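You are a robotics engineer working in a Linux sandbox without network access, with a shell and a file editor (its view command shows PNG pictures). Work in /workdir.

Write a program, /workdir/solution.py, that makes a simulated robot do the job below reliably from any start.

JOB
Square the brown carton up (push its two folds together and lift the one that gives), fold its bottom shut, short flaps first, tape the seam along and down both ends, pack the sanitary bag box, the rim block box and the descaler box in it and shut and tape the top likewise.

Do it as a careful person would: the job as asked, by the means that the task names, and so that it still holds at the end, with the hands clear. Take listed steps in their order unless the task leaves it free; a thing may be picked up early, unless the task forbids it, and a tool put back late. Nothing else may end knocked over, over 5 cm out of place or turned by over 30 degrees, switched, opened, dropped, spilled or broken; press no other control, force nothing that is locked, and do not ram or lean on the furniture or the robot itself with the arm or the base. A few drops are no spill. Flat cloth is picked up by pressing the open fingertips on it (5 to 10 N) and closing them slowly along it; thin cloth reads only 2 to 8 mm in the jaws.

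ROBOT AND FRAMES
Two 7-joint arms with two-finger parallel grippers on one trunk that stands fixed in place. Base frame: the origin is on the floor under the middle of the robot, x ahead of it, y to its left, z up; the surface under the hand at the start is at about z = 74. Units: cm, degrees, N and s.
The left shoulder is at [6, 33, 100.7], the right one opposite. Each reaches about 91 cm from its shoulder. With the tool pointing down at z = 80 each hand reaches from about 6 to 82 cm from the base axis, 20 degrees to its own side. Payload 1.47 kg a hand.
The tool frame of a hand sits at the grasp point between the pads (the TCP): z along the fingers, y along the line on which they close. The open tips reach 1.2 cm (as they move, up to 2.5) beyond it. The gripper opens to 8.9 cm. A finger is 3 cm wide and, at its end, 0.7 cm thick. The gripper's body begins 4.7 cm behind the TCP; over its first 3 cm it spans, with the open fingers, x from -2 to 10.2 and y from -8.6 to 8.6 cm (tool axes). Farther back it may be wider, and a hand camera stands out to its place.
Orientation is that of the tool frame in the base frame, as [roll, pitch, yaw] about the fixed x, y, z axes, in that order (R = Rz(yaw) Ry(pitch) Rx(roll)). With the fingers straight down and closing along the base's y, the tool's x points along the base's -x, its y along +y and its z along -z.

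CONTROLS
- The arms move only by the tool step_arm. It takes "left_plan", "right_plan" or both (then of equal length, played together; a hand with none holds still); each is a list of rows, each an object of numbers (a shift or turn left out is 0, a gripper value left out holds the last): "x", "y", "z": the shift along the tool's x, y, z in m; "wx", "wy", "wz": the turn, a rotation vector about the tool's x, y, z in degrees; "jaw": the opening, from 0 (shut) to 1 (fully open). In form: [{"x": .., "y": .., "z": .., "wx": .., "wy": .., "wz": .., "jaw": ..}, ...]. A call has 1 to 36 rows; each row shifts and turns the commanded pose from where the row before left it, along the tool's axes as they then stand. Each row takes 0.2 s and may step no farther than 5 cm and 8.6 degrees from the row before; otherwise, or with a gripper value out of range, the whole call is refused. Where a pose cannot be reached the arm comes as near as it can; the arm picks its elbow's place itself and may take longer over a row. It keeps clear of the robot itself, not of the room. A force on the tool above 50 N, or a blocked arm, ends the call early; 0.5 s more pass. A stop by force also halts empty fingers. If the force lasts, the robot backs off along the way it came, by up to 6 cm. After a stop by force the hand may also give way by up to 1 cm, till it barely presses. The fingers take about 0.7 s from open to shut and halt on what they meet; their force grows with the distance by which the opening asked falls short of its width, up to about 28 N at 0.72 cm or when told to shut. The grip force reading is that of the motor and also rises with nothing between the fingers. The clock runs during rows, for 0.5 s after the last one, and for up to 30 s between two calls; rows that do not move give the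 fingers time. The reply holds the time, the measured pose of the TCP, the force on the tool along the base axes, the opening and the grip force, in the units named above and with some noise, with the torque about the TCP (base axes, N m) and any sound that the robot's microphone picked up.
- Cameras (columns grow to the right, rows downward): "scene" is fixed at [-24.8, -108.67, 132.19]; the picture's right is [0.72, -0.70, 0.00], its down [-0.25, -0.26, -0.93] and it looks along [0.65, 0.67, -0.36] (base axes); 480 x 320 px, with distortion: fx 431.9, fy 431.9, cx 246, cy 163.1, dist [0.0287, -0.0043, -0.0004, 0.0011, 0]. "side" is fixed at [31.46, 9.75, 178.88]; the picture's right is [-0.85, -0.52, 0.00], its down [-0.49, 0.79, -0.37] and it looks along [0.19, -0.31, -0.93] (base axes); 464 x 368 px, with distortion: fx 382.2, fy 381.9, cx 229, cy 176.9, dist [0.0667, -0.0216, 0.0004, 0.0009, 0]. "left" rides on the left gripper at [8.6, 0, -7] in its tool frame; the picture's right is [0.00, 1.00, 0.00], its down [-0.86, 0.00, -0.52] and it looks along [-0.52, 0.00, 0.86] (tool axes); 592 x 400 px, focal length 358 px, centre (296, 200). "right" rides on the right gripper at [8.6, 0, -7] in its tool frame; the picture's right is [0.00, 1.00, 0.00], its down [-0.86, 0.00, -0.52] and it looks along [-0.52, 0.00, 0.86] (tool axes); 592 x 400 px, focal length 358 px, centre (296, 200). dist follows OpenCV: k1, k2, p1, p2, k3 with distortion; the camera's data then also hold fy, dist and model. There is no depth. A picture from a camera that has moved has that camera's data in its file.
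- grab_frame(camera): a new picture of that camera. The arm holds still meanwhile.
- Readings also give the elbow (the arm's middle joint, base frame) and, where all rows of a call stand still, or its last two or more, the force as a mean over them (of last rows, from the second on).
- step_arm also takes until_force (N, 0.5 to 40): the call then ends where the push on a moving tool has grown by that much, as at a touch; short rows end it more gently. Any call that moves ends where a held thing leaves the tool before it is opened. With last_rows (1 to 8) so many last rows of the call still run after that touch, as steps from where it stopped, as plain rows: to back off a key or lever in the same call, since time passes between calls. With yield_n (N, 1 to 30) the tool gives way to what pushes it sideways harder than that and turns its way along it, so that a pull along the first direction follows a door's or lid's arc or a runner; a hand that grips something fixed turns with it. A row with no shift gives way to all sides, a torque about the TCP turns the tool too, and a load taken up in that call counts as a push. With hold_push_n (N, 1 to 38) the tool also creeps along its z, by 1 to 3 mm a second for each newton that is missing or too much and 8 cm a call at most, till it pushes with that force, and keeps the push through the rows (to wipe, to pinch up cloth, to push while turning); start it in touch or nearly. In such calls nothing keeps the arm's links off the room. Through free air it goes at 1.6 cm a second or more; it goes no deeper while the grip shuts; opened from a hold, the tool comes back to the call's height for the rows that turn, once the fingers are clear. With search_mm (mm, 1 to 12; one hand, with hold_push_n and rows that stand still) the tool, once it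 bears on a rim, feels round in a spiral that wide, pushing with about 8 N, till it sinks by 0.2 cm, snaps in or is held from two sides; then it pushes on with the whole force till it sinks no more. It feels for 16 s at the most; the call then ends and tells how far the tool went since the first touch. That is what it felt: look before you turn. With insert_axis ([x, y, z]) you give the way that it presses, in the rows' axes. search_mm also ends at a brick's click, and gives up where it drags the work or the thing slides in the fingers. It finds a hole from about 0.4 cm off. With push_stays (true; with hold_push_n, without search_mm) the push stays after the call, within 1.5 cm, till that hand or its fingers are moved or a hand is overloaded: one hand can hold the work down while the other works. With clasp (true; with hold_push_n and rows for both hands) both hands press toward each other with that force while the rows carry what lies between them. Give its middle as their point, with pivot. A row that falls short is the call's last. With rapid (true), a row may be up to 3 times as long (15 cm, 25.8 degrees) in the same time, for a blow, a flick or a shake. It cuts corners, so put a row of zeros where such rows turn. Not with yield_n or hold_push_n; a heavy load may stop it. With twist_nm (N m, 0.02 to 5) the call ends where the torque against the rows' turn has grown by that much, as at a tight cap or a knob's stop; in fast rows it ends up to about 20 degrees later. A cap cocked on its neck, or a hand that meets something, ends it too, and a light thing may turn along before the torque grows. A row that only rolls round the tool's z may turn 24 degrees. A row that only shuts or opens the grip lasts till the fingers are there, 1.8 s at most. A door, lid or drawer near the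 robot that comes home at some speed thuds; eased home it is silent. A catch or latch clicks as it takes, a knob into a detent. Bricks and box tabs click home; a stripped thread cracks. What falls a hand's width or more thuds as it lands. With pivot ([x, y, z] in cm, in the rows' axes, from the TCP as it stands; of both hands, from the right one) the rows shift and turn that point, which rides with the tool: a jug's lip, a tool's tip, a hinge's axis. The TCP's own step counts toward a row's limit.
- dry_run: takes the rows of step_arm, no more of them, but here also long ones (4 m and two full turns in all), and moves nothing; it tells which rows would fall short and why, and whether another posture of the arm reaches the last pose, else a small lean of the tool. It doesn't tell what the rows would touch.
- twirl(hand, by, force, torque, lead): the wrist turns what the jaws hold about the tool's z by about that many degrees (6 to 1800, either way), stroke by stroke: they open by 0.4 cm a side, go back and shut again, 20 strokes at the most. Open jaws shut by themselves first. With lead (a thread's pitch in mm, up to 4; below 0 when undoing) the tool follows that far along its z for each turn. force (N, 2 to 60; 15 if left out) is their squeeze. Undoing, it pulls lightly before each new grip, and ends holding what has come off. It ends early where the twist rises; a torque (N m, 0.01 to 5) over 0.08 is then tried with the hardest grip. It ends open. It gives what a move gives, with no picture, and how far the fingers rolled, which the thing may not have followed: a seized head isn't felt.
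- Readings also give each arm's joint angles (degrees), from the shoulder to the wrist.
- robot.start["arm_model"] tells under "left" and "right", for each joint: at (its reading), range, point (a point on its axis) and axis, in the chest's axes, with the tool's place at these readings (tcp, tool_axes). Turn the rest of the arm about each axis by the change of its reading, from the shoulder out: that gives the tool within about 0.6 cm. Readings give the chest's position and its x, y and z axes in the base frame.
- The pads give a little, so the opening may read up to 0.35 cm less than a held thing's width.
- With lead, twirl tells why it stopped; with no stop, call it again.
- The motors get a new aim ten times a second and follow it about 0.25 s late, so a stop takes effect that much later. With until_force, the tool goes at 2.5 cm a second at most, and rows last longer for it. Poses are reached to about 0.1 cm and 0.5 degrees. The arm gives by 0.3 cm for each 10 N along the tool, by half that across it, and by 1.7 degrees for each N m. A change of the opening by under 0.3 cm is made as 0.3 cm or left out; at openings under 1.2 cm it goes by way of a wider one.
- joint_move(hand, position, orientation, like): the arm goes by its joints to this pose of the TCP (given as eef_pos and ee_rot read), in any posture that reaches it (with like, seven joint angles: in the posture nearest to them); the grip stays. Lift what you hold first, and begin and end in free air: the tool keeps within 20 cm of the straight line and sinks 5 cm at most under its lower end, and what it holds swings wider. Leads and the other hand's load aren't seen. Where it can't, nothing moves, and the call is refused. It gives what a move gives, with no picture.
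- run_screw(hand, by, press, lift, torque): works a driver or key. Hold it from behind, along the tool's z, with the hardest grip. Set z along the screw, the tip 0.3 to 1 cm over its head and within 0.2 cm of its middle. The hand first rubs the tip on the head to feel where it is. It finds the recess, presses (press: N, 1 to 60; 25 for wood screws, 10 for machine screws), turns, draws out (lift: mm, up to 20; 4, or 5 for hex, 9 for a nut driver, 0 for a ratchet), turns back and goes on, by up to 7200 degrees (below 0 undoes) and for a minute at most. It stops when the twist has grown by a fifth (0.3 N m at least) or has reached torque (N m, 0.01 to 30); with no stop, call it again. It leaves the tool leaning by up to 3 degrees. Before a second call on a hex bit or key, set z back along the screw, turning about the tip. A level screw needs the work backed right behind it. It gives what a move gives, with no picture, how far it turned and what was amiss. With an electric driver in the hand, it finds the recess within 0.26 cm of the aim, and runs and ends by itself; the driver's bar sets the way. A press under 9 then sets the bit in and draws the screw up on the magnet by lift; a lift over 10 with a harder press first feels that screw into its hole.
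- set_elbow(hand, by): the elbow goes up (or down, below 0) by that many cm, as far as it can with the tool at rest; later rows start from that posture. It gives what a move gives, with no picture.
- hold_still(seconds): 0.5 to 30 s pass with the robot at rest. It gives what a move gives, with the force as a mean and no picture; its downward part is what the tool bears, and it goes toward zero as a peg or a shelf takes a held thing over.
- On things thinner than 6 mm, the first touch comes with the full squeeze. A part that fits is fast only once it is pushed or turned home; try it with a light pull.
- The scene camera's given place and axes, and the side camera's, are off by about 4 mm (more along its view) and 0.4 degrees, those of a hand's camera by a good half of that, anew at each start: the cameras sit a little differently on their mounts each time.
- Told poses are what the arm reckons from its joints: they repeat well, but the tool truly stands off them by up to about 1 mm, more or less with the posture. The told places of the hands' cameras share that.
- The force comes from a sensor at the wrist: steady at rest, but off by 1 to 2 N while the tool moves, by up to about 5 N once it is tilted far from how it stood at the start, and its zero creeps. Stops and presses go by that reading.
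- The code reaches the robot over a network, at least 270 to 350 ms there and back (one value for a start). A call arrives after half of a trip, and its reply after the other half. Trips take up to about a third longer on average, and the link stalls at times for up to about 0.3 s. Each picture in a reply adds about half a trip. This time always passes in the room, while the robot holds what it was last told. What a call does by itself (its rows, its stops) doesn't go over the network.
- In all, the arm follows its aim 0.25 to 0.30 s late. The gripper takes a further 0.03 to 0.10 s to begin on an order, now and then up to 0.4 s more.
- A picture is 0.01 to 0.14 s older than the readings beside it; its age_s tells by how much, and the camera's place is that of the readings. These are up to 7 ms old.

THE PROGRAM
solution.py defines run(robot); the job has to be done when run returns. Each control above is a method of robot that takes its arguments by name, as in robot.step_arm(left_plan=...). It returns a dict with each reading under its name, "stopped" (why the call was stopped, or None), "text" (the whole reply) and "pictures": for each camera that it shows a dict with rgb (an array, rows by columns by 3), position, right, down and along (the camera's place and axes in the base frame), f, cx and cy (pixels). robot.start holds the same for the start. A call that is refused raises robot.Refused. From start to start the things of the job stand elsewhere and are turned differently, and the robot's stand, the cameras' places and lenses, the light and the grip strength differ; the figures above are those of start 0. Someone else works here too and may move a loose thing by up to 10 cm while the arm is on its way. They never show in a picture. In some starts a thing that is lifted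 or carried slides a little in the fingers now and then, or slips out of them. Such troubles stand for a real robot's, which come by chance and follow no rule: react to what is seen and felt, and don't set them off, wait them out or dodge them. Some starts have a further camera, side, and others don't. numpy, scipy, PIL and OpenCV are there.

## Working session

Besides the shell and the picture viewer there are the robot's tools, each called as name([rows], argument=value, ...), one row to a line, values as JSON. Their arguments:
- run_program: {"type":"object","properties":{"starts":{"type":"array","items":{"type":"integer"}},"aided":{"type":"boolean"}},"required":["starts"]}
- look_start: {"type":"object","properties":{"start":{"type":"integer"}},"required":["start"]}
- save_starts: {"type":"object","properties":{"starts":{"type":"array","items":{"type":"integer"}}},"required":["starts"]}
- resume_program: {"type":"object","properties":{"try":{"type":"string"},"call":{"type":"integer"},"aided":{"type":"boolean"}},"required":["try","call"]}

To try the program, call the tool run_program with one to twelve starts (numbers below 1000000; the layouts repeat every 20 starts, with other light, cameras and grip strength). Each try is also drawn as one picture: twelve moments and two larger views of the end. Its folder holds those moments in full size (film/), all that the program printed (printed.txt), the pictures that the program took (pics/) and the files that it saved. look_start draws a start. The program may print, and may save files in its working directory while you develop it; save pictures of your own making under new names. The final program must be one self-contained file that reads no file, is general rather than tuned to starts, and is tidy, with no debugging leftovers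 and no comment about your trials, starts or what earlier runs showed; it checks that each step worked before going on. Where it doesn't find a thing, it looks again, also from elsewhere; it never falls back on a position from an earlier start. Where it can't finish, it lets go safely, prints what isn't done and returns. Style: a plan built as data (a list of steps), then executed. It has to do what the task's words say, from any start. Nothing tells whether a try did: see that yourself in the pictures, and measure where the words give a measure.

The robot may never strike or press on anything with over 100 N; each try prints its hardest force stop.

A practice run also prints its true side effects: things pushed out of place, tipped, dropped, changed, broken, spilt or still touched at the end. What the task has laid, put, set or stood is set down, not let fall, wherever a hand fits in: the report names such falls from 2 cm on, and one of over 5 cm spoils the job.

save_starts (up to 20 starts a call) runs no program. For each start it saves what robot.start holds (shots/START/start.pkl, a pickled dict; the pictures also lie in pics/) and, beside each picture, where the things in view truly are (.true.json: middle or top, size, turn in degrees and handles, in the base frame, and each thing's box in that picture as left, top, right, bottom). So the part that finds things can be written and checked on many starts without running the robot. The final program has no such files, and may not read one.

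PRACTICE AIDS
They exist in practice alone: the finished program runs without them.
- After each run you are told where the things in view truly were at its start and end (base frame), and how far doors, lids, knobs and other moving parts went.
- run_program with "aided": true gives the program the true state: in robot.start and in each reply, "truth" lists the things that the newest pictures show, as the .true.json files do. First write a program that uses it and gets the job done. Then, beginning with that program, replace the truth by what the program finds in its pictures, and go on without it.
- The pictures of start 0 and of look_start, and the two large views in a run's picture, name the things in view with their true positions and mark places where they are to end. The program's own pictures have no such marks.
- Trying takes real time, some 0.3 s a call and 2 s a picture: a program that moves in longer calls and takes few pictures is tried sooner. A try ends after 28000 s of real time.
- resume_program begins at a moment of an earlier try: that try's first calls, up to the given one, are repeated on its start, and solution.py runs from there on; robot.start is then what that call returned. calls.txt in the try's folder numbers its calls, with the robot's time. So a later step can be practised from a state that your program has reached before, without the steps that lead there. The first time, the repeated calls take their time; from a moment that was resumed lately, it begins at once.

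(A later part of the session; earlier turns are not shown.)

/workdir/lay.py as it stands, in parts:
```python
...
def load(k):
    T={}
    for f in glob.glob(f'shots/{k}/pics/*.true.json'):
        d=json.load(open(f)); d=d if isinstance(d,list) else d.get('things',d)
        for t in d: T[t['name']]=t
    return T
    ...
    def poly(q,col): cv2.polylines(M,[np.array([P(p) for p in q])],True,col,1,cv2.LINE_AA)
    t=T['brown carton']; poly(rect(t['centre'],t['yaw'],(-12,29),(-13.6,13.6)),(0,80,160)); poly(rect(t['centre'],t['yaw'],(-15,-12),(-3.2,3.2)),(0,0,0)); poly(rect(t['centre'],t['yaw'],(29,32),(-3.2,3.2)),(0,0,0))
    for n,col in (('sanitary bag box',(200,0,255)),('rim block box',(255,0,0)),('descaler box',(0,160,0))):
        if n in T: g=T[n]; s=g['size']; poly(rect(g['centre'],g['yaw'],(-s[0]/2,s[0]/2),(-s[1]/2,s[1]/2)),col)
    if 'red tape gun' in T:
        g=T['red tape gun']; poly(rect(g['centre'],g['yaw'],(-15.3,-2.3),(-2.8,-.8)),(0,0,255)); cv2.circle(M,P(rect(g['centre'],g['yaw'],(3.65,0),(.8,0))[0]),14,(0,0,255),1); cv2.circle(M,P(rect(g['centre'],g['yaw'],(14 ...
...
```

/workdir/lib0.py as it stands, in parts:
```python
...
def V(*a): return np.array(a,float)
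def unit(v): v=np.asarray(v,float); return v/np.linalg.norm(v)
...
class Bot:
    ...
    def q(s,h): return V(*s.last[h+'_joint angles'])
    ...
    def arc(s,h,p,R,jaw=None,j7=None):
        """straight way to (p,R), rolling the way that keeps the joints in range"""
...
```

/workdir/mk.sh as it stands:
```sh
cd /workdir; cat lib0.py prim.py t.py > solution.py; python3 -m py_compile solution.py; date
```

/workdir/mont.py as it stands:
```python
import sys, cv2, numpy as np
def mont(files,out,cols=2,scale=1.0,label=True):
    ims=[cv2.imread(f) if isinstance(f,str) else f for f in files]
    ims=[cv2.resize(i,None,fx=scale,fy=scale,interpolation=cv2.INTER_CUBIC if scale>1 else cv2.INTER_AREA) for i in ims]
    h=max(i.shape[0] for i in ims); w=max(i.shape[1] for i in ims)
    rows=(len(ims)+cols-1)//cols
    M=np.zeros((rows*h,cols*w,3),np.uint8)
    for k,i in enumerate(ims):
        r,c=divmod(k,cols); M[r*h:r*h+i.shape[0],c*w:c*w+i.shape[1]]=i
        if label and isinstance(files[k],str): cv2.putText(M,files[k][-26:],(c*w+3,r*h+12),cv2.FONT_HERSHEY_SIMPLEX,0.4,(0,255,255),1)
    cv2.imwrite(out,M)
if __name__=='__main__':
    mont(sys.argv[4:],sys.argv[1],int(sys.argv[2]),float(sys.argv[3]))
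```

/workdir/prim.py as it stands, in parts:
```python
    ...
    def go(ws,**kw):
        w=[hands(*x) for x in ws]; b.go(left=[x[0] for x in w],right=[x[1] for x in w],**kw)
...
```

View /workdir/v/a.png

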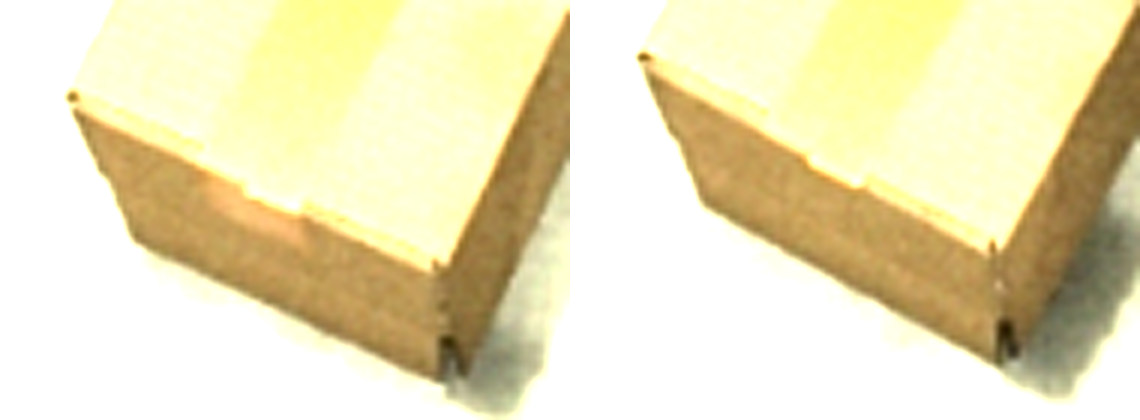

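```bash
cd /workdir; python3 - <<'EOF'
from lay import *
for k in range(20):
    T=load(k); print(k,[n.replace('brown carton','c') for n in T] if 'brown carton' not in T or 'red tape gun' not in T else '',end='; ')
print(); print(load(1)['brown carton back wall'], load(1)['brown carton inside'])
EOF
```

```text
0 ['c', 'sanitary bag box', 'c inside', 'rim block box', 'descaler box', 'c left bottom flap', 'c front bottom flap', 'c left wall', 'c left top flap', 'c back bottom flap', 'c back wall', 'c front top flap', 'c right bottom flap', 'c right wall', 'c back top flap']; 1 ; 2 ['c', 'sanitary bag box', 'c inside', 'rim block box', 'descaler box', 'c back wall', 'c back bottom flap', 'c left wall', 'c front bottom flap', 'c left bottom flap', 'c right wall', 'c right bottom flap', 'c back top flap', 'c front top flap', 'c left top flap', 'c right top flap']; 3 ; 4 ['c', 'sanitary bag box', 'c inside', 'rim block box', 'descaler box', 'c back wall', 'c left wall', 'c back top flap', 'c front top flap', 'c left top flap', 'c back bottom flap', 'c front bottom flap', 'c right wall', 'c left bottom flap', 'c right top flap', 'c right bottom flap']; 5 ; 6 ['c', 'sanitary bag box', 'c inside', 'rim block box', 'descaler box', 'c back wall', 'c back top flap', 'c right wall', 'c right top flap', 'c back bottom flap', 'c right bottom flap', 'c front top flap', 'c left wall', 'c left top flap', 'carton leaflet', 'c front bottom flap']; 7 ['c', 'sanitary bag box', 'c inside', 'rim block box', 'descaler box', 'c back bottom flap', 'c back wall', 'c right bottom flap', 'c right wall', 'c front bottom flap', 'c left bottom flap', 'c back top flap', 'c left wall', 'c right top flap', 'c front top flap', 'c left top flap']; 8 ['c', 'sanitary bag box', 'c inside', 'rim block box', 'descaler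 box', 'c back bottom flap', 'c back wall', 'c front bottom flap', 'c right bottom flap', 'c left bottom flap', 'c right wall', 'c left wall', 'c back top flap', 'c right top flap', 'c front top flap', 'c left top flap']; 9 ['c', 'sanitary bag box', 'c inside', 'rim block box', 'descaler box', 'c left wall', 'c left bottom flap', 'c left top flap', 'c back wall', 'c front bottom flap', 'c back bottom flap', 'c right wall', 'c front top flap', 'c right bottom flap', 'c back top flap', 'c right top flap']; 10 ['c', 'sanitary bag box', 'c inside', 'rim block box', 'descaler box', 'c front bottom flap', 'c left bottom flap', 'c back bottom flap', 'c left wall', 'c back wall', 'c left top flap', 'c front top flap', 'c back top flap', 'carton leaflet']; 11 ['c', 'sanitary bag box', 'c inside', 'rim block box', 'descaler box', 'c left bottom flap', 'c front bottom flap', 'c back bottom flap', 'c left wall', 'c back wall', 'c left top flap', 'c right wall', 'c front top flap', 'c back top flap', 'c right top flap']; 12 ['c', 'sanitary bag box', 'c inside', 'rim block box', 'descaler box', 'c back wall', 'c back bottom flap', 'c right wall', 'c back top flap', 'c right bottom flap', 'c right top flap', 'c front bottom flap', 'c left wall', 'c front top flap', 'c left bottom flap', 'c left top flap']; 13 ['c', 'sanitary bag box', 'c inside', 'rim block box', 'descaler box', 'c left bottom flap', 'c front bottom flap', 'c left wall', 'c back bottom flap', 'c back wall', 'c left top flap', 'c front top flap', 'c right bottom flap', 'c right wall', 'c back top flap', 'c right top flap']; 14 ['c', 'sanitary bag box', 'c inside', 'rim block box', 'descaler box', 'c back top flap', 'c back wall', 'c front top flap', 'c right top flap', 'carton leaflet', 'c right wall', 'c left top flap',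 'c left wall', 'c back bottom flap', 'c front bottom flap', 'c right bottom flap']; 15 ['c', 'sanitary bag box', 'c inside', 'rim block box', 'descaler box', 'c back wall', 'c back top flap', 'c right wall', 'c right top flap', 'c back bottom flap', 'c front top flap', 'c left wall', 'c right bottom flap', 'c left top flap', 'c front bottom flap', 'carton leaflet']; 16 ['c', 'sanitary bag box', 'c inside', 'rim block box', 'descaler box', 'c back bottom flap', 'c front bottom flap', 'c left bottom flap', 'c back wall', 'c left wall', 'c right bottom flap', 'c right wall', 'c back top flap', 'c front top flap', 'c left top flap']; 17 ; 18 ['c', 'sanitary bag box', 'c inside', 'rim block box', 'descaler box', 'c back wall', 'c back bottom flap', 'c front bottom flap', 'c left wall', 'c left bottom flap', 'c right wall', 'c right bottom flap', 'c back top flap', 'c front top flap', 'c left top flap', 'c right top flap']; 19 ['sanitary bag box', 'c inside', 'rim block box', 'descaler box', 'c back wall', 'c back top flap', 'c right wall', 'c back bottom flap', 'c right top flap', 'c right bottom flap', 'c left wall', 'c front top flap', 'c left top flap', 'c front bottom flap', 'c left bottom flap', 'red tape gun']; 
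{'name': 'brown carton back wall', 'centre': [42.4, -27.7, 75.2], 'moves': 'turns', 'axis': [-0.95, 0.31, 0.0], 'pivot': [38.6, -39.1, 75.0], 'now': 178.0, 'shut_open': [90.0, 0.0]} {'name': 'brown carton inside', 'top': [43.4, -10.2, 82.8], 'size': [22.8, 15.8], 'yaw': -108.0}
```

```bash
cd /workdir; cat >> prim.py <<'EOF'
def cam_pose(at,d,down):
    d=unit(d); down=np.asarray(down,float); down=unit(down-d*(down@d))
    C=np.column_stack([np.cross(down,d),down,d]); Ct=np.column_stack([V(0,1,0),V(-.8562,0,-.5166),V(-.5166,0,.8562)])
    R=C@Ct.T; return np.asarray(at,float)-R@V(8.6,0,-7),R
EOF
cat > t.py <<'EOF'
def run(robot):
    b=Bot(robot); b.quiet=True; out=[]
    L=cam_pose((50,14,130),(-0.2,-0.1,-1),(-1,0,0)); R=cam_pose((54,-36,132),(-0.2,-0.05,-1),(-1,0,0))
    b.go(left=b.arc('left',*L,jaw=1),right=b.arc('right',*R,jaw=1))
    for h in ('left','right'):
        r=robot.grab_frame(camera=h); out.append((r['pictures'][h],r['truth']))
    print(b.q('left').round(),b.q('right').round())
    pickle.dump(out,open('survey.pkl','wb'))
EOF
sh mk.sh
```

```text
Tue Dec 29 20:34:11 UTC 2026
```

run_program(starts=[0,2,4,6,7,8,9,10,11,12], aided=true)

```text
start 0: the program ran to its end; ended at 7 s after 3 calls; force stops 0; side effects: none; picture: runs/038_start0/film.png
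truly, at the start (base frame, cm): brown carton middle [48.3, -17.5, 74.2], turned -81.0 degrees; sanitary bag box middle [64.4, 13.7, 75.4], turned -170.0 degrees; brown carton inside top [43.9, -18.2, 82.8], turned -81.0 degrees; rim block box middle [39.8, 13.3, 76.0], turned -159.0 degrees; descaler box middle [51.5, 14.5, 76.3], turned -100.0 degrees; brown carton left bottom flap middle [38.8, -15.5, 74.9], turned to 0.0 degrees (shut 90.0, open 0.0); brown carton front bottom flap middle [39.0, -19.0, 74.2], turned to 0.0 degrees (shut 90.0, open 0.0); brown carton left wall middle [47.7, -14.0, 74.9], turned to 2.0 degrees (shut 90.0, open 0.0); brown carton left top flap middle [56.6, -12.6, 74.9], turned to 0.0 degrees (shut 90.0, open 0.0); brown carton back bottom flap middle [41.7, -35.8, 75.2], turned to 0.0 degrees (shut 90.0, open 0.0); brown carton back wall middle [51.0, -34.3, 75.2], turned to 178.0 degrees (shut 90.0, open 0.0); brown carton front top flap middle [57.5, -16.0, 74.2], turned to 0.0 degrees (shut 90.0, open 0.0); brown carton right bottom flap middle [42.7, -39.2, 74.5], turned to -0.0 degrees (shut 90.0, open 0.0); brown carton right wall middle [51.6, -37.7, 74.5], turned to 2.0 degrees (shut 90.0, open 0.0); brown carton back top flap middle [60.3, -32.7, 75.2], turned to 0.0 degrees (shut 90.0, open 0.0)
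truly, at the end (base frame, cm): brown carton middle [48.3, -17.5, 74.2], turned -81.0 degrees; sanitary bag box middle [64.4, 13.7, 75.4], turned -170.0 degrees; brown carton inside top [43.9, -18.2, 82.8], turned -81.0 degrees; rim block box middle [39.8, 13.3, 76.0], turned -159.0 degrees; descaler box middle [51.5, 14.5, 76.3], turned -100.0 degrees
truly, parts that move: brown carton left bottom flap turns from 90 (shut) to 0 (open) degrees: 0 at the start, 0 to 0 on the way, 0 at the end; brown carton front bottom flap turns from 90 (shut) to 0 (open) degrees: 0 at the start, 0 to 0 on the way, 0 at the end; brown carton left wall turns from 90 (shut) to 0 (open) degrees: 2 at the start, 2 to 2 on the way, 2 at the end; brown carton left top flap turns from 90 (shut) to 0 (open) degrees: 0 at the start, 0 to 0 on the way, 0 at the end; brown carton back bottom flap turns from 90 (shut) to 0 (open) degrees: 0 at the start, 0 to 0 on the way, 0 at the end; brown carton back wall turns from 90 (shut) to 0 (open) degrees: 178 at the start, 178 to 178 on the way, 178 at the end; brown carton front top flap turns from 90 (shut) to 0 (open) degrees: 0 at the start, 0 to 0 on the way, 0 at the end; brown carton right bottom flap turns from 90 (shut) to 0 (open) degrees: -0 at the start, -0 to -0 on the way, -0 at the end
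[  8. -23.  16. 106.   3.  76.  25.] [ 35. -25. -27. 102. -17.  82.   8.]

start 2: the program ran to its end; ended at 7 s after 3 calls; force stops 0; side effects: none; picture: runs/038_start2/film.png
truly, at the start (base frame, cm): brown carton middle [40.5, -6.5, 74.2], turned -90.0 degrees; sanitary bag box middle [51.5, 19.0, 75.4], turned -90.0 degrees; brown carton inside top [36.0, -6.5, 82.8], turned -90.0 degrees; rim block box middle [29.8, 15.5, 76.0], turned -4.0 degrees; descaler box middle [42.7, 22.7, 76.3], turned -23.0 degrees; brown carton back wall middle [40.5, -23.5, 75.2], turned to 178.0 degrees (shut 90.0, open 0.0); brown carton back bottom flap middle [31.1, -23.5, 75.2], turned to 0.0 degrees (shut 90.0, open 0.0); brown carton left wall middle [40.5, -3.0, 74.9], turned to 2.0 degrees (shut 90.0, open 0.0); brown carton front bottom flap middle [31.1, -6.5, 74.2], turned to 0.0 degrees (shut 90.0, open 0.0); brown carton left bottom flap middle [31.5, -3.0, 74.9], turned to 0.0 degrees (shut 90.0, open 0.0); brown carton right wall middle [40.5, -27.0, 74.5], turned to 2.0 degrees (shut 90.0, open 0.0); brown carton right bottom flap middle [31.5, -27.0, 74.5], turned to -0.0 degrees (shut 90.0, open 0.0); brown carton back top flap middle [49.9, -23.5, 75.2], turned to 0.0 degrees (shut 90.0, open 0.0); brown carton front top flap middle [49.9, -6.5, 74.2], turned to 0.0 degrees (shut 90.0, open 0.0); brown carton left top flap middle [49.5, -3.0, 74.9], turned to 0.0 degrees (shut 90.0, open 0.0); brown carton right top flap middle [49.5, -27.0, 74.5], turned to -0.0 degrees (shut 90.0, open 0.0)
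truly, at the end (base frame, cm): brown carton middle [40.5, -6.5, 74.2], turned -90.0 degrees; sanitary bag box middle [51.5, 19.0, 75.4], turned -90.0 degrees; brown carton inside top [36.0, -6.5, 82.8], turned -90.0 degrees; rim block box middle [29.8, 15.5, 76.0], turned -4.0 degrees; descaler box middle [42.7, 22.7, 76.3], turned -23.0 degrees
truly, parts that move: brown carton back wall turns from 90 (shut) to 0 (open) degrees: 178 at the start, 178 to 178 on the way, 178 at the end; brown carton back bottom flap turns from 90 (shut) to 0 (open) degrees: 0 at the start, 0 to 0 on the way, 0 at the end; brown carton left wall turns from 90 (shut) to 0 (open) degrees: 2 at the start, 2 to 2 on the way, 2 at the end; brown carton front bottom flap turns from 90 (shut) to 0 (open) degrees: 0 at the start, 0 to 0 on the way, 0 at the end; brown carton left bottom flap turns from 90 (shut) to 0 (open) degrees: 0 at the start, 0 to 0 on the way, 0 at the end; brown carton right wall turns from 90 (shut) to 0 (open) degrees: 2 at the start, 2 to 2 on the way, 2 at the end; brown carton right bottom flap turns from 90 (shut) to 0 (open) degrees: -0 at the start, -0 to -0 on the way, -0 at the end; brown carton back top flap turns from 90 (shut) to 0 (open) degrees: 0 at the start, 0 to 0 on the way, 0 at the end
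[ 39. -21.  -7. 105.  -9.  76.  35.] [ 16. -22. -14. 102.  -9.  80.   1.]

start 4: the program ran to its end; ended at 8 s after 3 calls; force stops 0; side effects: none; picture: runs/038_start4/film.png
truly, at the start (base frame, cm): brown carton middle [38.8, -15.3, 74.2], turned -84.0 degrees; sanitary bag box middle [52.4, 10.3, 75.4], turned -178.0 degrees; brown carton inside top [34.4, -15.7, 82.8], turned -84.0 degrees; rim block box middle [28.5, 11.9, 76.0], turned 111.0 degrees; descaler box middle [39.0, 17.3, 76.3], turned -73.0 degrees; brown carton back wall middle [40.6, -32.1, 75.2], turned to 178.0 degrees (shut 90.0, open 0.0); brown carton left wall middle [38.5, -11.8, 74.9], turned to 2.0 degrees (shut 90.0, open 0.0); brown carton back top flap middle [49.9, -31.2, 75.2], turned to 0.0 degrees (shut 90.0, open 0.0); brown carton front top flap middle [48.2, -14.3, 74.2], turned to 0.0 degrees (shut 90.0, open 0.0); brown carton left top flap middle [47.4, -10.8, 74.9], turned to 0.0 degrees (shut 90.0, open 0.0); brown carton back bottom flap middle [31.3, -33.1, 75.2], turned to 0.0 degrees (shut 90.0, open 0.0); brown carton front bottom flap middle [29.5, -16.2, 74.2], turned to 0.0 degrees (shut 90.0, open 0.0); brown carton right wall middle [41.0, -35.7, 74.5], turned to 2.0 degrees (shut 90.0, open 0.0); brown carton left bottom flap middle [29.5, -12.7, 74.9], turned to 0.0 degrees (shut 90.0, open 0.0); brown carton right top flap middle [49.9, -34.7, 74.5], turned to -0.0 degrees (shut 90.0, open 0.0); brown carton right bottom flap middle [32.0, -36.6, 74.5], turned to -0.0 degrees (shut 90.0, open 0.0)
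truly, at the end (base frame, cm): brown carton middle [38.8, -15.3, 74.2], turned -84.0 degrees; sanitary bag box middle [52.4, 10.3, 75.4], turned -178.0 degrees; brown carton inside top [34.4, -15.7, 82.8], turned -84.0 degrees; rim block box middle [28.5, 11.9, 76.0], turned 111.0 degrees; descaler box middle [39.0, 17.3, 76.3], turned -73.0 degrees
truly, parts that move: brown carton back wall turns from 90 (shut) to 0 (open) degrees: 178 at the start, 178 to 178 on the way, 178 at the end; brown carton left wall turns from 90 (shut) to 0 (open) degrees: 2 at the start, 2 to 2 on the way, 2 at the end; brown carton back top flap turns from 90 (shut) to 0 (open) degrees: 0 at the start, 0 to 0 on the way, 0 at the end; brown carton front top flap turns from 90 (shut) to 0 (open) degrees: 0 at the start, 0 to 0 on the way, 0 at the end; brown carton left top flap turns from 90 (shut) to 0 (open) degrees: 0 at the start, 0 to 0 on the way, 0 at the end; brown carton back bottom flap turns from 90 (shut) to 0 (open) degrees: 0 at the start, 0 to 0 on the way, 0 at the end; brown carton front bottom flap turns from 90 (shut) to 0 (open) degrees: 0 at the start, 0 to 0 on the way, 0 at the end; brown carton right wall turns from 90 (shut) to 0 (open) degrees: 2 at the start, 2 to 2 on the way, 2 at the end
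[ 33. -21.  -2. 106.  -7.  76.  33.] [ 31. -24. -24. 102. -15.  81.   6.]

start 6: the program ran to its end; ended at 8 s after 3 calls; force stops 0; side effects: none; picture: runs/038_start6/film.png
truly, at the start (base frame, cm): brown carton middle [45.5, -16.5, 74.2], turned -90.0 degrees; sanitary bag box middle [58.9, 6.5, 75.4], turned 23.0 degrees; brown carton inside top [41.0, -16.5, 82.8], turned -90.0 degrees; rim block box middle [32.6, 11.9, 76.0], turned -24.0 degrees; descaler box middle [45.1, 6.4, 76.3], turned -51.0 degrees; brown carton back wall middle [45.5, -33.5, 75.2], turned to 178.0 degrees (shut 90.0, open 0.0); brown carton back top flap middle [54.9, -33.5, 75.2], turned to 0.0 degrees (shut 90.0, open 0.0); brown carton right wall middle [45.5, -37.0, 74.5], turned to 2.0 degrees (shut 90.0, open 0.0); brown carton right top flap middle [54.5, -37.0, 74.5], turned to -0.0 degrees (shut 90.0, open 0.0); brown carton back bottom flap middle [36.1, -33.5, 75.2], turned to 0.0 degrees (shut 90.0, open 0.0); brown carton right bottom flap middle [36.5, -37.0, 74.5], turned to -0.0 degrees (shut 90.0, open 0.0); brown carton front top flap middle [54.9, -16.5, 74.2], turned to 0.0 degrees (shut 90.0, open 0.0); brown carton left wall middle [45.5, -13.0, 74.9], turned to 2.0 degrees (shut 90.0, open 0.0); brown carton left top flap middle [54.5, -13.0, 74.9], turned to 0.0 degrees (shut 90.0, open 0.0); carton leaflet middle [75.5, -25.0, 87.3], turned -90.0 degrees; brown carton front bottom flap middle [36.1, -16.5, 74.2], turned to 0.0 degrees (shut 90.0, open 0.0)
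truly, at the end (base frame, cm): brown carton middle [45.5, -16.5, 74.2], turned -90.0 degrees; sanitary bag box middle [58.9, 6.5, 75.4], turned 23.0 degrees; brown carton inside top [41.0, -16.5, 82.8], turned -90.0 degrees; rim block box middle [32.6, 11.9, 76.0], turned -24.0 degrees; descaler box middle [45.1, 6.4, 76.3], turned -51.0 degrees
truly, parts that move: brown carton back wall turns from 90 (shut) to 0 (open) degrees: 178 at the start, 178 to 178 on the way, 178 at the end; brown carton back top flap turns from 90 (shut) to 0 (open) degrees: 0 at the start, 0 to 0 on the way, 0 at the end; brown carton right wall turns from 90 (shut) to 0 (open) degrees: 2 at the start, 2 to 2 on the way, 2 at the end; brown carton right top flap turns from 90 (shut) to 0 (open) degrees: -0 at the start, -0 to -0 on the way, -0 at the end; brown carton back bottom flap turns from 90 (shut) to 0 (open) degrees: 0 at the start, 0 to 0 on the way, 0 at the end; brown carton right bottom flap turns from 90 (shut) to 0 (open) degrees: -0 at the start, -0 to -0 on the way, -0 at the end; brown carton front top flap turns from 90 (shut) to 0 (open) degrees: 0 at the start, 0 to 0 on the way, 0 at the end; brown carton left wall turns from 90 (shut) to 0 (open) degrees: 2 at the start, 2 to 2 on the way, 2 at the end
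[  6. -23.  18. 105.   4.  76.  24.] [ 33. -24. -25. 102. -16.  81.   7.]

start 7: the program ran to its end; ended at 7 s after 3 calls; force stops 0; side effects: none; picture: runs/038_start7/film.png
truly, at the start (base frame, cm): brown carton middle [48.2, -11.6, 74.2], turned -92.0 degrees; sanitary bag box middle [60.2, 11.7, 75.4], turned -22.0 degrees; brown carton inside top [43.7, -11.4, 82.8], turned -92.0 degrees; rim block box middle [35.1, 10.3, 76.0], turned 139.0 degrees; descaler box middle [47.0, 8.4, 76.3], turned -169.0 degrees; brown carton back bottom flap middle [38.1, -28.2, 75.2], turned to 0.0 degrees (shut 90.0, open 0.0); brown carton back wall middle [47.5, -28.6, 75.2], turned to 178.0 degrees (shut 90.0, open 0.0); brown carton right bottom flap middle [38.3, -31.7, 74.5], turned to -0.0 degrees (shut 90.0, open 0.0); brown carton right wall middle [47.3, -32.1, 74.5], turned to 2.0 degrees (shut 90.0, open 0.0); brown carton front bottom flap middle [38.8, -11.2, 74.2], turned to 0.0 degrees (shut 90.0, open 0.0); brown carton left bottom flap middle [39.4, -7.7, 74.9], turned to 0.0 degrees (shut 90.0, open 0.0); brown carton back top flap middle [56.9, -29.0, 75.2], turned to 0.0 degrees (shut 90.0, open 0.0); brown carton left wall middle [48.3, -8.1, 74.9], turned to 2.0 degrees (shut 90.0, open 0.0); brown carton right top flap middle [56.3, -32.5, 74.5], turned to -0.0 degrees (shut 90.0, open 0.0); brown carton front top flap middle [57.6, -12.0, 74.2], turned to 0.0 degrees (shut 90.0, open 0.0); brown carton left top flap middle [57.3, -8.5, 74.9], turned to 0.0 degrees (shut 90.0, open 0.0)
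truly, at the end (base frame, cm): brown carton middle [48.2, -11.6, 74.2], turned -92.0 degrees; sanitary bag box middle [60.2, 11.7, 75.4], turned -22.0 degrees; brown carton inside top [43.7, -11.4, 82.8], turned -92.0 degrees; rim block box middle [35.1, 10.3, 76.0], turned 139.0 degrees; descaler box middle [47.0, 8.4, 76.3], turned -169.0 degrees
truly, parts that move: brown carton back bottom flap turns from 90 (shut) to 0 (open) degrees: 0 at the start, 0 to 0 on the way, 0 at the end; brown carton back wall turns from 90 (shut) to 0 (open) degrees: 178 at the start, 178 to 178 on the way, 178 at the end; brown carton right bottom flap turns from 90 (shut) to 0 (open) degrees: -0 at the start, -0 to -0 on the way, -0 at the end; brown carton right wall turns from 90 (shut) to 0 (open) degrees: 2 at the start, 2 to 2 on the way, 2 at the end; brown carton front bottom flap turns from 90 (shut) to 0 (open) degrees: 0 at the start, 0 to 0 on the way, 0 at the end; brown carton left bottom flap turns from 90 (shut) to 0 (open) degrees: 0 at the start, 0 to 0 on the way, 0 at the end; brown carton back top flap turns from 90 (shut) to 0 (open) degrees: 0 at the start, 0 to 0 on the way, 0 at the end; brown carton left wall turns from 90 (shut) to 0 (open) degrees: 2 at the start, 2 to 2 on the way, 2 at the end
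[ 37. -21.  -5. 105.  -8.  76.  34.] [ 30. -24. -24. 102. -14.  81.   6.]

start 8: the program ran to its end; ended at 7 s after 3 calls; force stops 0; side effects: none; picture: runs/038_start8/film.png
truly, at the start (base frame, cm): brown carton middle [50.5, -6.5, 74.2], turned -90.0 degrees; sanitary bag box middle [62.8, 22.9, 75.4], turned -14.0 degrees; brown carton inside top [46.0, -6.5, 82.8], turned -90.0 degrees; rim block box middle [43.0, 16.7, 76.0], turned -95.0 degrees; descaler box middle [51.5, 18.0, 76.3], turned -90.0 degrees; brown carton back bottom flap middle [41.1, -23.5, 75.2], turned to 0.0 degrees (shut 90.0, open 0.0); brown carton back wall middle [50.5, -23.5, 75.2], turned to 178.0 degrees (shut 90.0, open 0.0); brown carton front bottom flap middle [41.1, -6.5, 74.2], turned to 0.0 degrees (shut 90.0, open 0.0); brown carton right bottom flap middle [41.5, -27.0, 74.5], turned to -0.0 degrees (shut 90.0, open 0.0); brown carton left bottom flap middle [41.5, -3.0, 74.9], turned to 0.0 degrees (shut 90.0, open 0.0); brown carton right wall middle [50.5, -27.0, 74.5], turned to 2.0 degrees (shut 90.0, open 0.0); brown carton left wall middle [50.5, -3.0, 74.9], turned to 2.0 degrees (shut 90.0, open 0.0); brown carton back top flap middle [59.9, -23.5, 75.2], turned to 0.0 degrees (shut 90.0, open 0.0); brown carton right top flap middle [59.5, -27.0, 74.5], turned to -0.0 degrees (shut 90.0, open 0.0); brown carton front top flap middle [59.9, -6.5, 74.2], turned to 0.0 degrees (shut 90.0, open 0.0); brown carton left top flap middle [59.5, -3.0, 74.9], turned to 0.0 degrees (shut 90.0, open 0.0)
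truly, at the end (base frame, cm): sanitary bag box middle [62.8, 22.9, 75.4], turned -14.0 degrees; brown carton inside top [46.0, -6.5, 82.8], turned -90.0 degrees; rim block box middle [43.0, 16.7, 76.0], turned -95.0 degrees; descaler box middle [51.5, 18.0, 76.3], turned -90.0 degrees
truly, parts that move: brown carton back bottom flap turns from 90 (shut) to 0 (open) degrees: 0 at the start, 0 to 0 on the way, 0 at the end; brown carton back wall turns from 90 (shut) to 0 (open) degrees: 178 at the start, 178 to 178 on the way, 178 at the end; brown carton front bottom flap turns from 90 (shut) to 0 (open) degrees: 0 at the start, 0 to 0 on the way, 0 at the end; brown carton right bottom flap turns from 90 (shut) to 0 (open) degrees: -0 at the start, -0 to -0 on the way, -0 at the end; brown carton left bottom flap turns from 90 (shut) to 0 (open) degrees: 0 at the start, 0 to 0 on the way, 0 at the end; brown carton right wall turns from 90 (shut) to 0 (open) degrees: 2 at the start, 2 to 2 on the way, 2 at the end; brown carton left wall turns from 90 (shut) to 0 (open) degrees: 2 at the start, 2 to 2 on the way, 2 at the end; brown carton back top flap turns from 90 (shut) to 0 (open) degrees: 0 at the start, 0 to 0 on the way, 0 at the end
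[ 44. -22. -10. 105. -10.  77.  35.] [ 34. -25. -26. 101. -16.  82.   8.]

start 9: the program ran to its end; ended at 7 s after 3 calls; force stops 0; side effects: none; picture: runs/038_start9/film.png
truly, at the start (base frame, cm): brown carton middle [42.9, -20.4, 74.2], turned -101.0 degrees; sanitary bag box middle [60.0, 4.9, 75.4], turned 159.0 degrees; brown carton inside top [38.5, -19.6, 82.8], turned -101.0 degrees; rim block box middle [34.3, 7.2, 76.0], turned 123.0 degrees; descaler box middle [48.5, 3.6, 76.3], turned -96.0 degrees; brown carton left wall middle [43.6, -17.0, 74.9], turned to 2.0 degrees (shut 90.0, open 0.0); brown carton left bottom flap middle [34.8, -15.3, 74.9], turned to 0.0 degrees (shut 90.0, open 0.0); brown carton left top flap middle [52.4, -18.7, 74.9], turned to 0.0 degrees (shut 90.0, open 0.0); brown carton back wall middle [39.7, -37.1, 75.2], turned to 178.0 degrees (shut 90.0, open 0.0); brown carton front bottom flap middle [33.7, -18.7, 74.2], turned to 0.0 degrees (shut 90.0, open 0.0); brown carton back bottom flap middle [30.5, -35.3, 75.2], turned to 0.0 degrees (shut 90.0, open 0.0); brown carton right wall middle [39.0, -40.6, 74.5], turned to 2.0 degrees (shut 90.0, open 0.0); brown carton front top flap middle [52.1, -22.2, 74.2], turned to 0.0 degrees (shut 90.0, open 0.0); brown carton right bottom flap middle [30.2, -38.9, 74.5], turned to -0.0 degrees (shut 90.0, open 0.0); brown carton back top flap middle [48.9, -38.9, 75.2], turned to 0.0 degrees (shut 90.0, open 0.0); brown carton right top flap middle [47.9, -42.3, 74.5], turned to -0.0 degrees (shut 90.0, open 0.0)
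truly, at the end (base frame, cm): brown carton middle [42.9, -20.4, 74.2], turned -101.0 degrees; sanitary bag box middle [60.0, 4.9, 75.4], turned 159.0 degrees; brown carton inside top [38.5, -19.6, 82.8], turned -101.0 degrees; rim block box middle [34.3, 7.2, 76.0], turned 123.0 degrees; descaler box middle [48.5, 3.6, 76.3], turned -96.0 degrees
truly, parts that move: brown carton left wall turns from 90 (shut) to 0 (open) degrees: 2 at the start, 2 to 2 on the way, 2 at the end; brown carton left bottom flap turns from 90 (shut) to 0 (open) degrees: 0 at the start, 0 to 0 on the way, 0 at the end; brown carton left top flap turns from 90 (shut) to 0 (open) degrees: 0 at the start, 0 to 0 on the way, 0 at the end; brown carton back wall turns from 90 (shut) to 0 (open) degrees: 178 at the start, 178 to 178 on the way, 178 at the end; brown carton front bottom flap turns from 90 (shut) to 0 (open) degrees: 0 at the start, 0 to 0 on the way, 0 at the end; brown carton back bottom flap turns from 90 (shut) to 0 (open) degrees: 0 at the start, 0 to 0 on the way, 0 at the end; brown carton right wall turns from 90 (shut) to 0 (open) degrees: 2 at the start, 2 to 2 on the way, 2 at the end; brown carton front top flap turns from 90 (shut) to 0 (open) degrees: 0 at the start, 0 to 0 on the way, 0 at the end
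[  6. -23.  17. 106.   4.  76.  24.] [ 29. -24. -23. 102. -14.  81.   5.]

start 10: the program ran to its end; ended at 7 s after 3 calls; force stops 0; side effects: none; picture: runs/038_start10/film.png
truly, at the start (base frame, cm): brown carton middle [50.5, -16.5, 74.2], turned -90.0 degrees; sanitary bag box middle [61.2, 4.8, 75.4], turned -121.0 degrees; brown carton inside top [46.0, -16.5, 82.8], turned -90.0 degrees; rim block box middle [39.9, 10.3, 76.0], turned -54.0 degrees; descaler box middle [51.5, 8.0, 76.3], turned -90.0 degrees; brown carton front bottom flap middle [41.1, -16.5, 74.2], turned to 0.0 degrees (shut 90.0, open 0.0); brown carton left bottom flap middle [41.5, -13.0, 74.9], turned to 0.0 degrees (shut 90.0, open 0.0); brown carton back bottom flap middle [41.1, -33.5, 75.2], turned to 0.0 degrees (shut 90.0, open 0.0); brown carton left wall middle [50.5, -13.0, 74.9], turned to 2.0 degrees (shut 90.0, open 0.0); brown carton back wall middle [50.5, -33.5, 75.2], turned to 178.0 degrees (shut 90.0, open 0.0); brown carton left top flap middle [59.5, -13.0, 74.9], turned to 0.0 degrees (shut 90.0, open 0.0); brown carton front top flap middle [59.9, -16.5, 74.2], turned to 0.0 degrees (shut 90.0, open 0.0); brown carton back top flap middle [59.9, -33.5, 75.2], turned to 0.0 degrees (shut 90.0, open 0.0); carton leaflet middle [80.5, -25.0, 87.3], turned -90.0 degrees
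truly, at the end (base frame, cm): brown carton middle [50.5, -16.5, 74.2], turned -90.0 degrees; sanitary bag box middle [61.2, 4.8, 75.4], turned -121.0 degrees; brown carton inside top [46.0, -16.5, 82.8], turned -90.0 degrees; rim block box middle [39.9, 10.3, 76.0], turned -54.0 degrees; descaler box middle [51.5, 8.0, 76.3], turned -90.0 degrees
truly, parts that move: brown carton front bottom flap turns from 90 (shut) to 0 (open) degrees: 0 at the start, 0 to 0 on the way, 0 at the end; brown carton left bottom flap turns from 90 (shut) to 0 (open) degrees: 0 at the start, 0 to 0 on the way, 0 at the end; brown carton back bottom flap turns from 90 (shut) to 0 (open) degrees: 0 at the start, 0 to 0 on the way, 0 at the end; brown carton left wall turns from 90 (shut) to 0 (open) degrees: 2 at the start, 2 to 2 on the way, 2 at the end; brown carton back wall turns from 90 (shut) to 0 (open) degrees: 178 at the start, 178 to 178 on the way, 178 at the end; brown carton left top flap turns from 90 (shut) to 0 (open) degrees: 0 at the start, 0 to 0 on the way, 0 at the end; brown carton front top flap turns from 90 (shut) to 0 (open) degrees: 0 at the start, 0 to 0 on the way, 0 at the end; brown carton back top flap turns from 90 (shut) to 0 (open) degrees: 0 at the start, 0 to 0 on the way, 0 at the end
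[  7. -23.  17. 105.   4.  76.  24.] [ 31. -24. -24. 101. -15.  81.   6.]

start 11: the program ran to its end; ended at 7 s after 3 calls; force stops 0; side effects: none; picture: runs/038_start11/film.png
truly, at the start (base frame, cm): brown carton middle [45.4, -17.0, 74.2], turned -67.0 degrees; sanitary bag box middle [54.0, 9.2, 75.4], turned -66.0 degrees; brown carton inside top [41.3, -18.7, 82.8], turned -67.0 degrees; rim block box middle [30.1, 13.3, 76.0], turned -18.0 degrees; descaler box middle [42.2, 14.7, 76.3], turned -173.0 degrees; brown carton left bottom flap middle [35.7, -17.3, 74.9], turned to 0.0 degrees (shut 90.0, open 0.0); brown carton front bottom flap middle [36.8, -20.6, 74.2], turned to 0.0 degrees (shut 90.0, open 0.0); brown carton back bottom flap middle [43.4, -36.3, 75.2], turned to 0.0 degrees (shut 90.0, open 0.0); brown carton left wall middle [44.0, -13.7, 74.9], turned to 2.0 degrees (shut 90.0, open 0.0); brown carton back wall middle [52.1, -32.6, 75.2], turned to 178.0 degrees (shut 90.0, open 0.0); brown carton left top flap middle [52.3, -10.2, 74.9], turned to 0.0 degrees (shut 90.0, open 0.0); brown carton right wall middle [53.4, -35.8, 74.5], turned to 2.0 degrees (shut 90.0, open 0.0); brown carton front top flap middle [54.0, -13.3, 74.2], turned to 0.0 degrees (shut 90.0, open 0.0); brown carton back top flap middle [60.7, -28.9, 75.2], turned to 0.0 degrees (shut 90.0, open 0.0); brown carton right top flap middle [61.7, -32.3, 74.5], turned to -0.0 degrees (shut 90.0, open 0.0)
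truly, at the end (base frame, cm): brown carton middle [45.4, -17.0, 74.2], turned -67.0 degrees; sanitary bag box middle [54.0, 9.2, 75.4], turned -66.0 degrees; brown carton inside top [41.3, -18.7, 82.8], turned -67.0 degrees; rim block box middle [30.1, 13.3, 76.0], turned -18.0 degrees; descaler box middle [42.2, 14.7, 76.3], turned -173.0 degrees
truly, parts that move: brown carton left bottom flap turns from 90 (shut) to 0 (open) degrees: 0 at the start, 0 to 0 on the way, 0 at the end; brown carton front bottom flap turns from 90 (shut) to 0 (open) degrees: 0 at the start, 0 to 0 on the way, 0 at the end; brown carton back bottom flap turns from 90 (shut) to 0 (open) degrees: 0 at the start, 0 to 0 on the way, 0 at the end; brown carton left wall turns from 90 (shut) to 0 (open) degrees: 2 at the start, 2 to 2 on the way, 2 at the end; brown carton back wall turns from 90 (shut) to 0 (open) degrees: 178 at the start, 178 to 178 on the way, 178 at the end; brown carton left top flap turns from 90 (shut) to 0 (open) degrees: 0 at the start, 0 to 0 on the way, 0 at the end; brown carton right wall turns from 90 (shut) to 0 (open) degrees: 2 at the start, 2 to 2 on the way, 2 at the end; brown carton front top flap turns from 90 (shut) to 0 (open) degrees: 0 at the start, 0 to 0 on the way, 0 at the end
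[ 30. -21.   0. 105.  -5.  76.  32.] [ 29. -24. -23. 102. -14.  81.   6.]

start 12: the program ran to its end; ended at 8 s after 3 calls; force stops 0; side effects: none; picture: runs/038_start12/film.png
truly, at the start (base frame, cm): brown carton middle [45.5, -1.5, 74.2], turned -90.0 degrees; sanitary bag box middle [56.5, 24.0, 75.4], turned -90.0 degrees; brown carton inside top [41.0, -1.5, 82.8], turned -90.0 degrees; rim block box middle [34.8, 18.9, 76.0], turned -103.0 degrees; descaler box middle [47.7, 21.2, 76.3], turned -54.0 degrees; brown carton back wall middle [45.5, -18.5, 75.2], turned to 178.0 degrees (shut 90.0, open 0.0); brown carton back bottom flap middle [36.1, -18.5, 75.2], turned to 0.0 degrees (shut 90.0, open 0.0); brown carton right wall middle [45.5, -22.0, 74.5], turned to 2.0 degrees (shut 90.0, open 0.0); brown carton back top flap middle [54.9, -18.5, 75.2], turned to 0.0 degrees (shut 90.0, open 0.0); brown carton right bottom flap middle [36.5, -22.0, 74.5], turned to -0.0 degrees (shut 90.0, open 0.0); brown carton right top flap middle [54.5, -22.0, 74.5], turned to -0.0 degrees (shut 90.0, open 0.0); brown carton front bottom flap middle [36.1, -1.5, 74.2], turned to 0.0 degrees (shut 90.0, open 0.0); brown carton left wall middle [45.5, 2.0, 74.9], turned to 2.0 degrees (shut 90.0, open 0.0); brown carton front top flap middle [54.9, -1.5, 74.2], turned to 0.0 degrees (shut 90.0, open 0.0); brown carton left bottom flap middle [36.5, 2.0, 74.9], turned to 0.0 degrees (shut 90.0, open 0.0); brown carton left top flap middle [54.5, 2.0, 74.9], turned to 0.0 degrees (shut 90.0, open 0.0)
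truly, at the end (base frame, cm): sanitary bag box middle [56.5, 24.0, 75.4], turned -90.0 degrees; brown carton inside top [41.0, -1.5, 82.8], turned -90.0 degrees; rim block box middle [34.8, 18.9, 76.0], turned -103.0 degrees; descaler box middle [47.7, 21.2, 76.3], turned -54.0 degrees
truly, parts that move: brown carton back wall turns from 90 (shut) to 0 (open) degrees: 178 at the start, 178 to 178 on the way, 178 at the end; brown carton back bottom flap turns from 90 (shut) to 0 (open) degrees: 0 at the start, 0 to 0 on the way, 0 at the end; brown carton right wall turns from 90 (shut) to 0 (open) degrees: 2 at the start, 2 to 2 on the way, 2 at the end; brown carton back top flap turns from 90 (shut) to 0 (open) degrees: 0 at the start, 0 to 0 on the way, 0 at the end; brown carton right bottom flap turns from 90 (shut) to 0 (open) degrees: -0 at the start, -0 to -0 on the way, -0 at the end; brown carton right top flap turns from 90 (shut) to 0 (open) degrees: -0 at the start, -0 to -0 on the way, -0 at the end; brown carton front bottom flap turns from 90 (shut) to 0 (open) degrees: 0 at the start, 0 to 0 on the way, 0 at the end; brown carton left wall turns from 90 (shut) to 0 (open) degrees: 2 at the start, 2 to 2 on the way, 2 at the end
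[ 37. -21.  -5. 105.  -8.  76.  34.] [ 36. -25. -27. 102. -17.  82.   8.]
```

```bash
cd /workdir; ls runs/038_start0 runs/038_start0/pics; python3 mont.py v/a.png 4 0.55 $(for k in 0 2 4 6 7 8 9 10 11 12; do ls runs/038_start$k/pics/*.png | grep -v /000_; done)
```

```text
runs/038_start0:
calls.txt
film
film.png
pics
printed.txt
solution.py
survey.pkl

runs/038_start0/pics:
000_left.json
000_left.png
000_right.json
000_right.png
000_scene.json
000_scene.png
000_side.json
000_side.png
003_left.json
003_left.png
004_right.json
004_right.png
```

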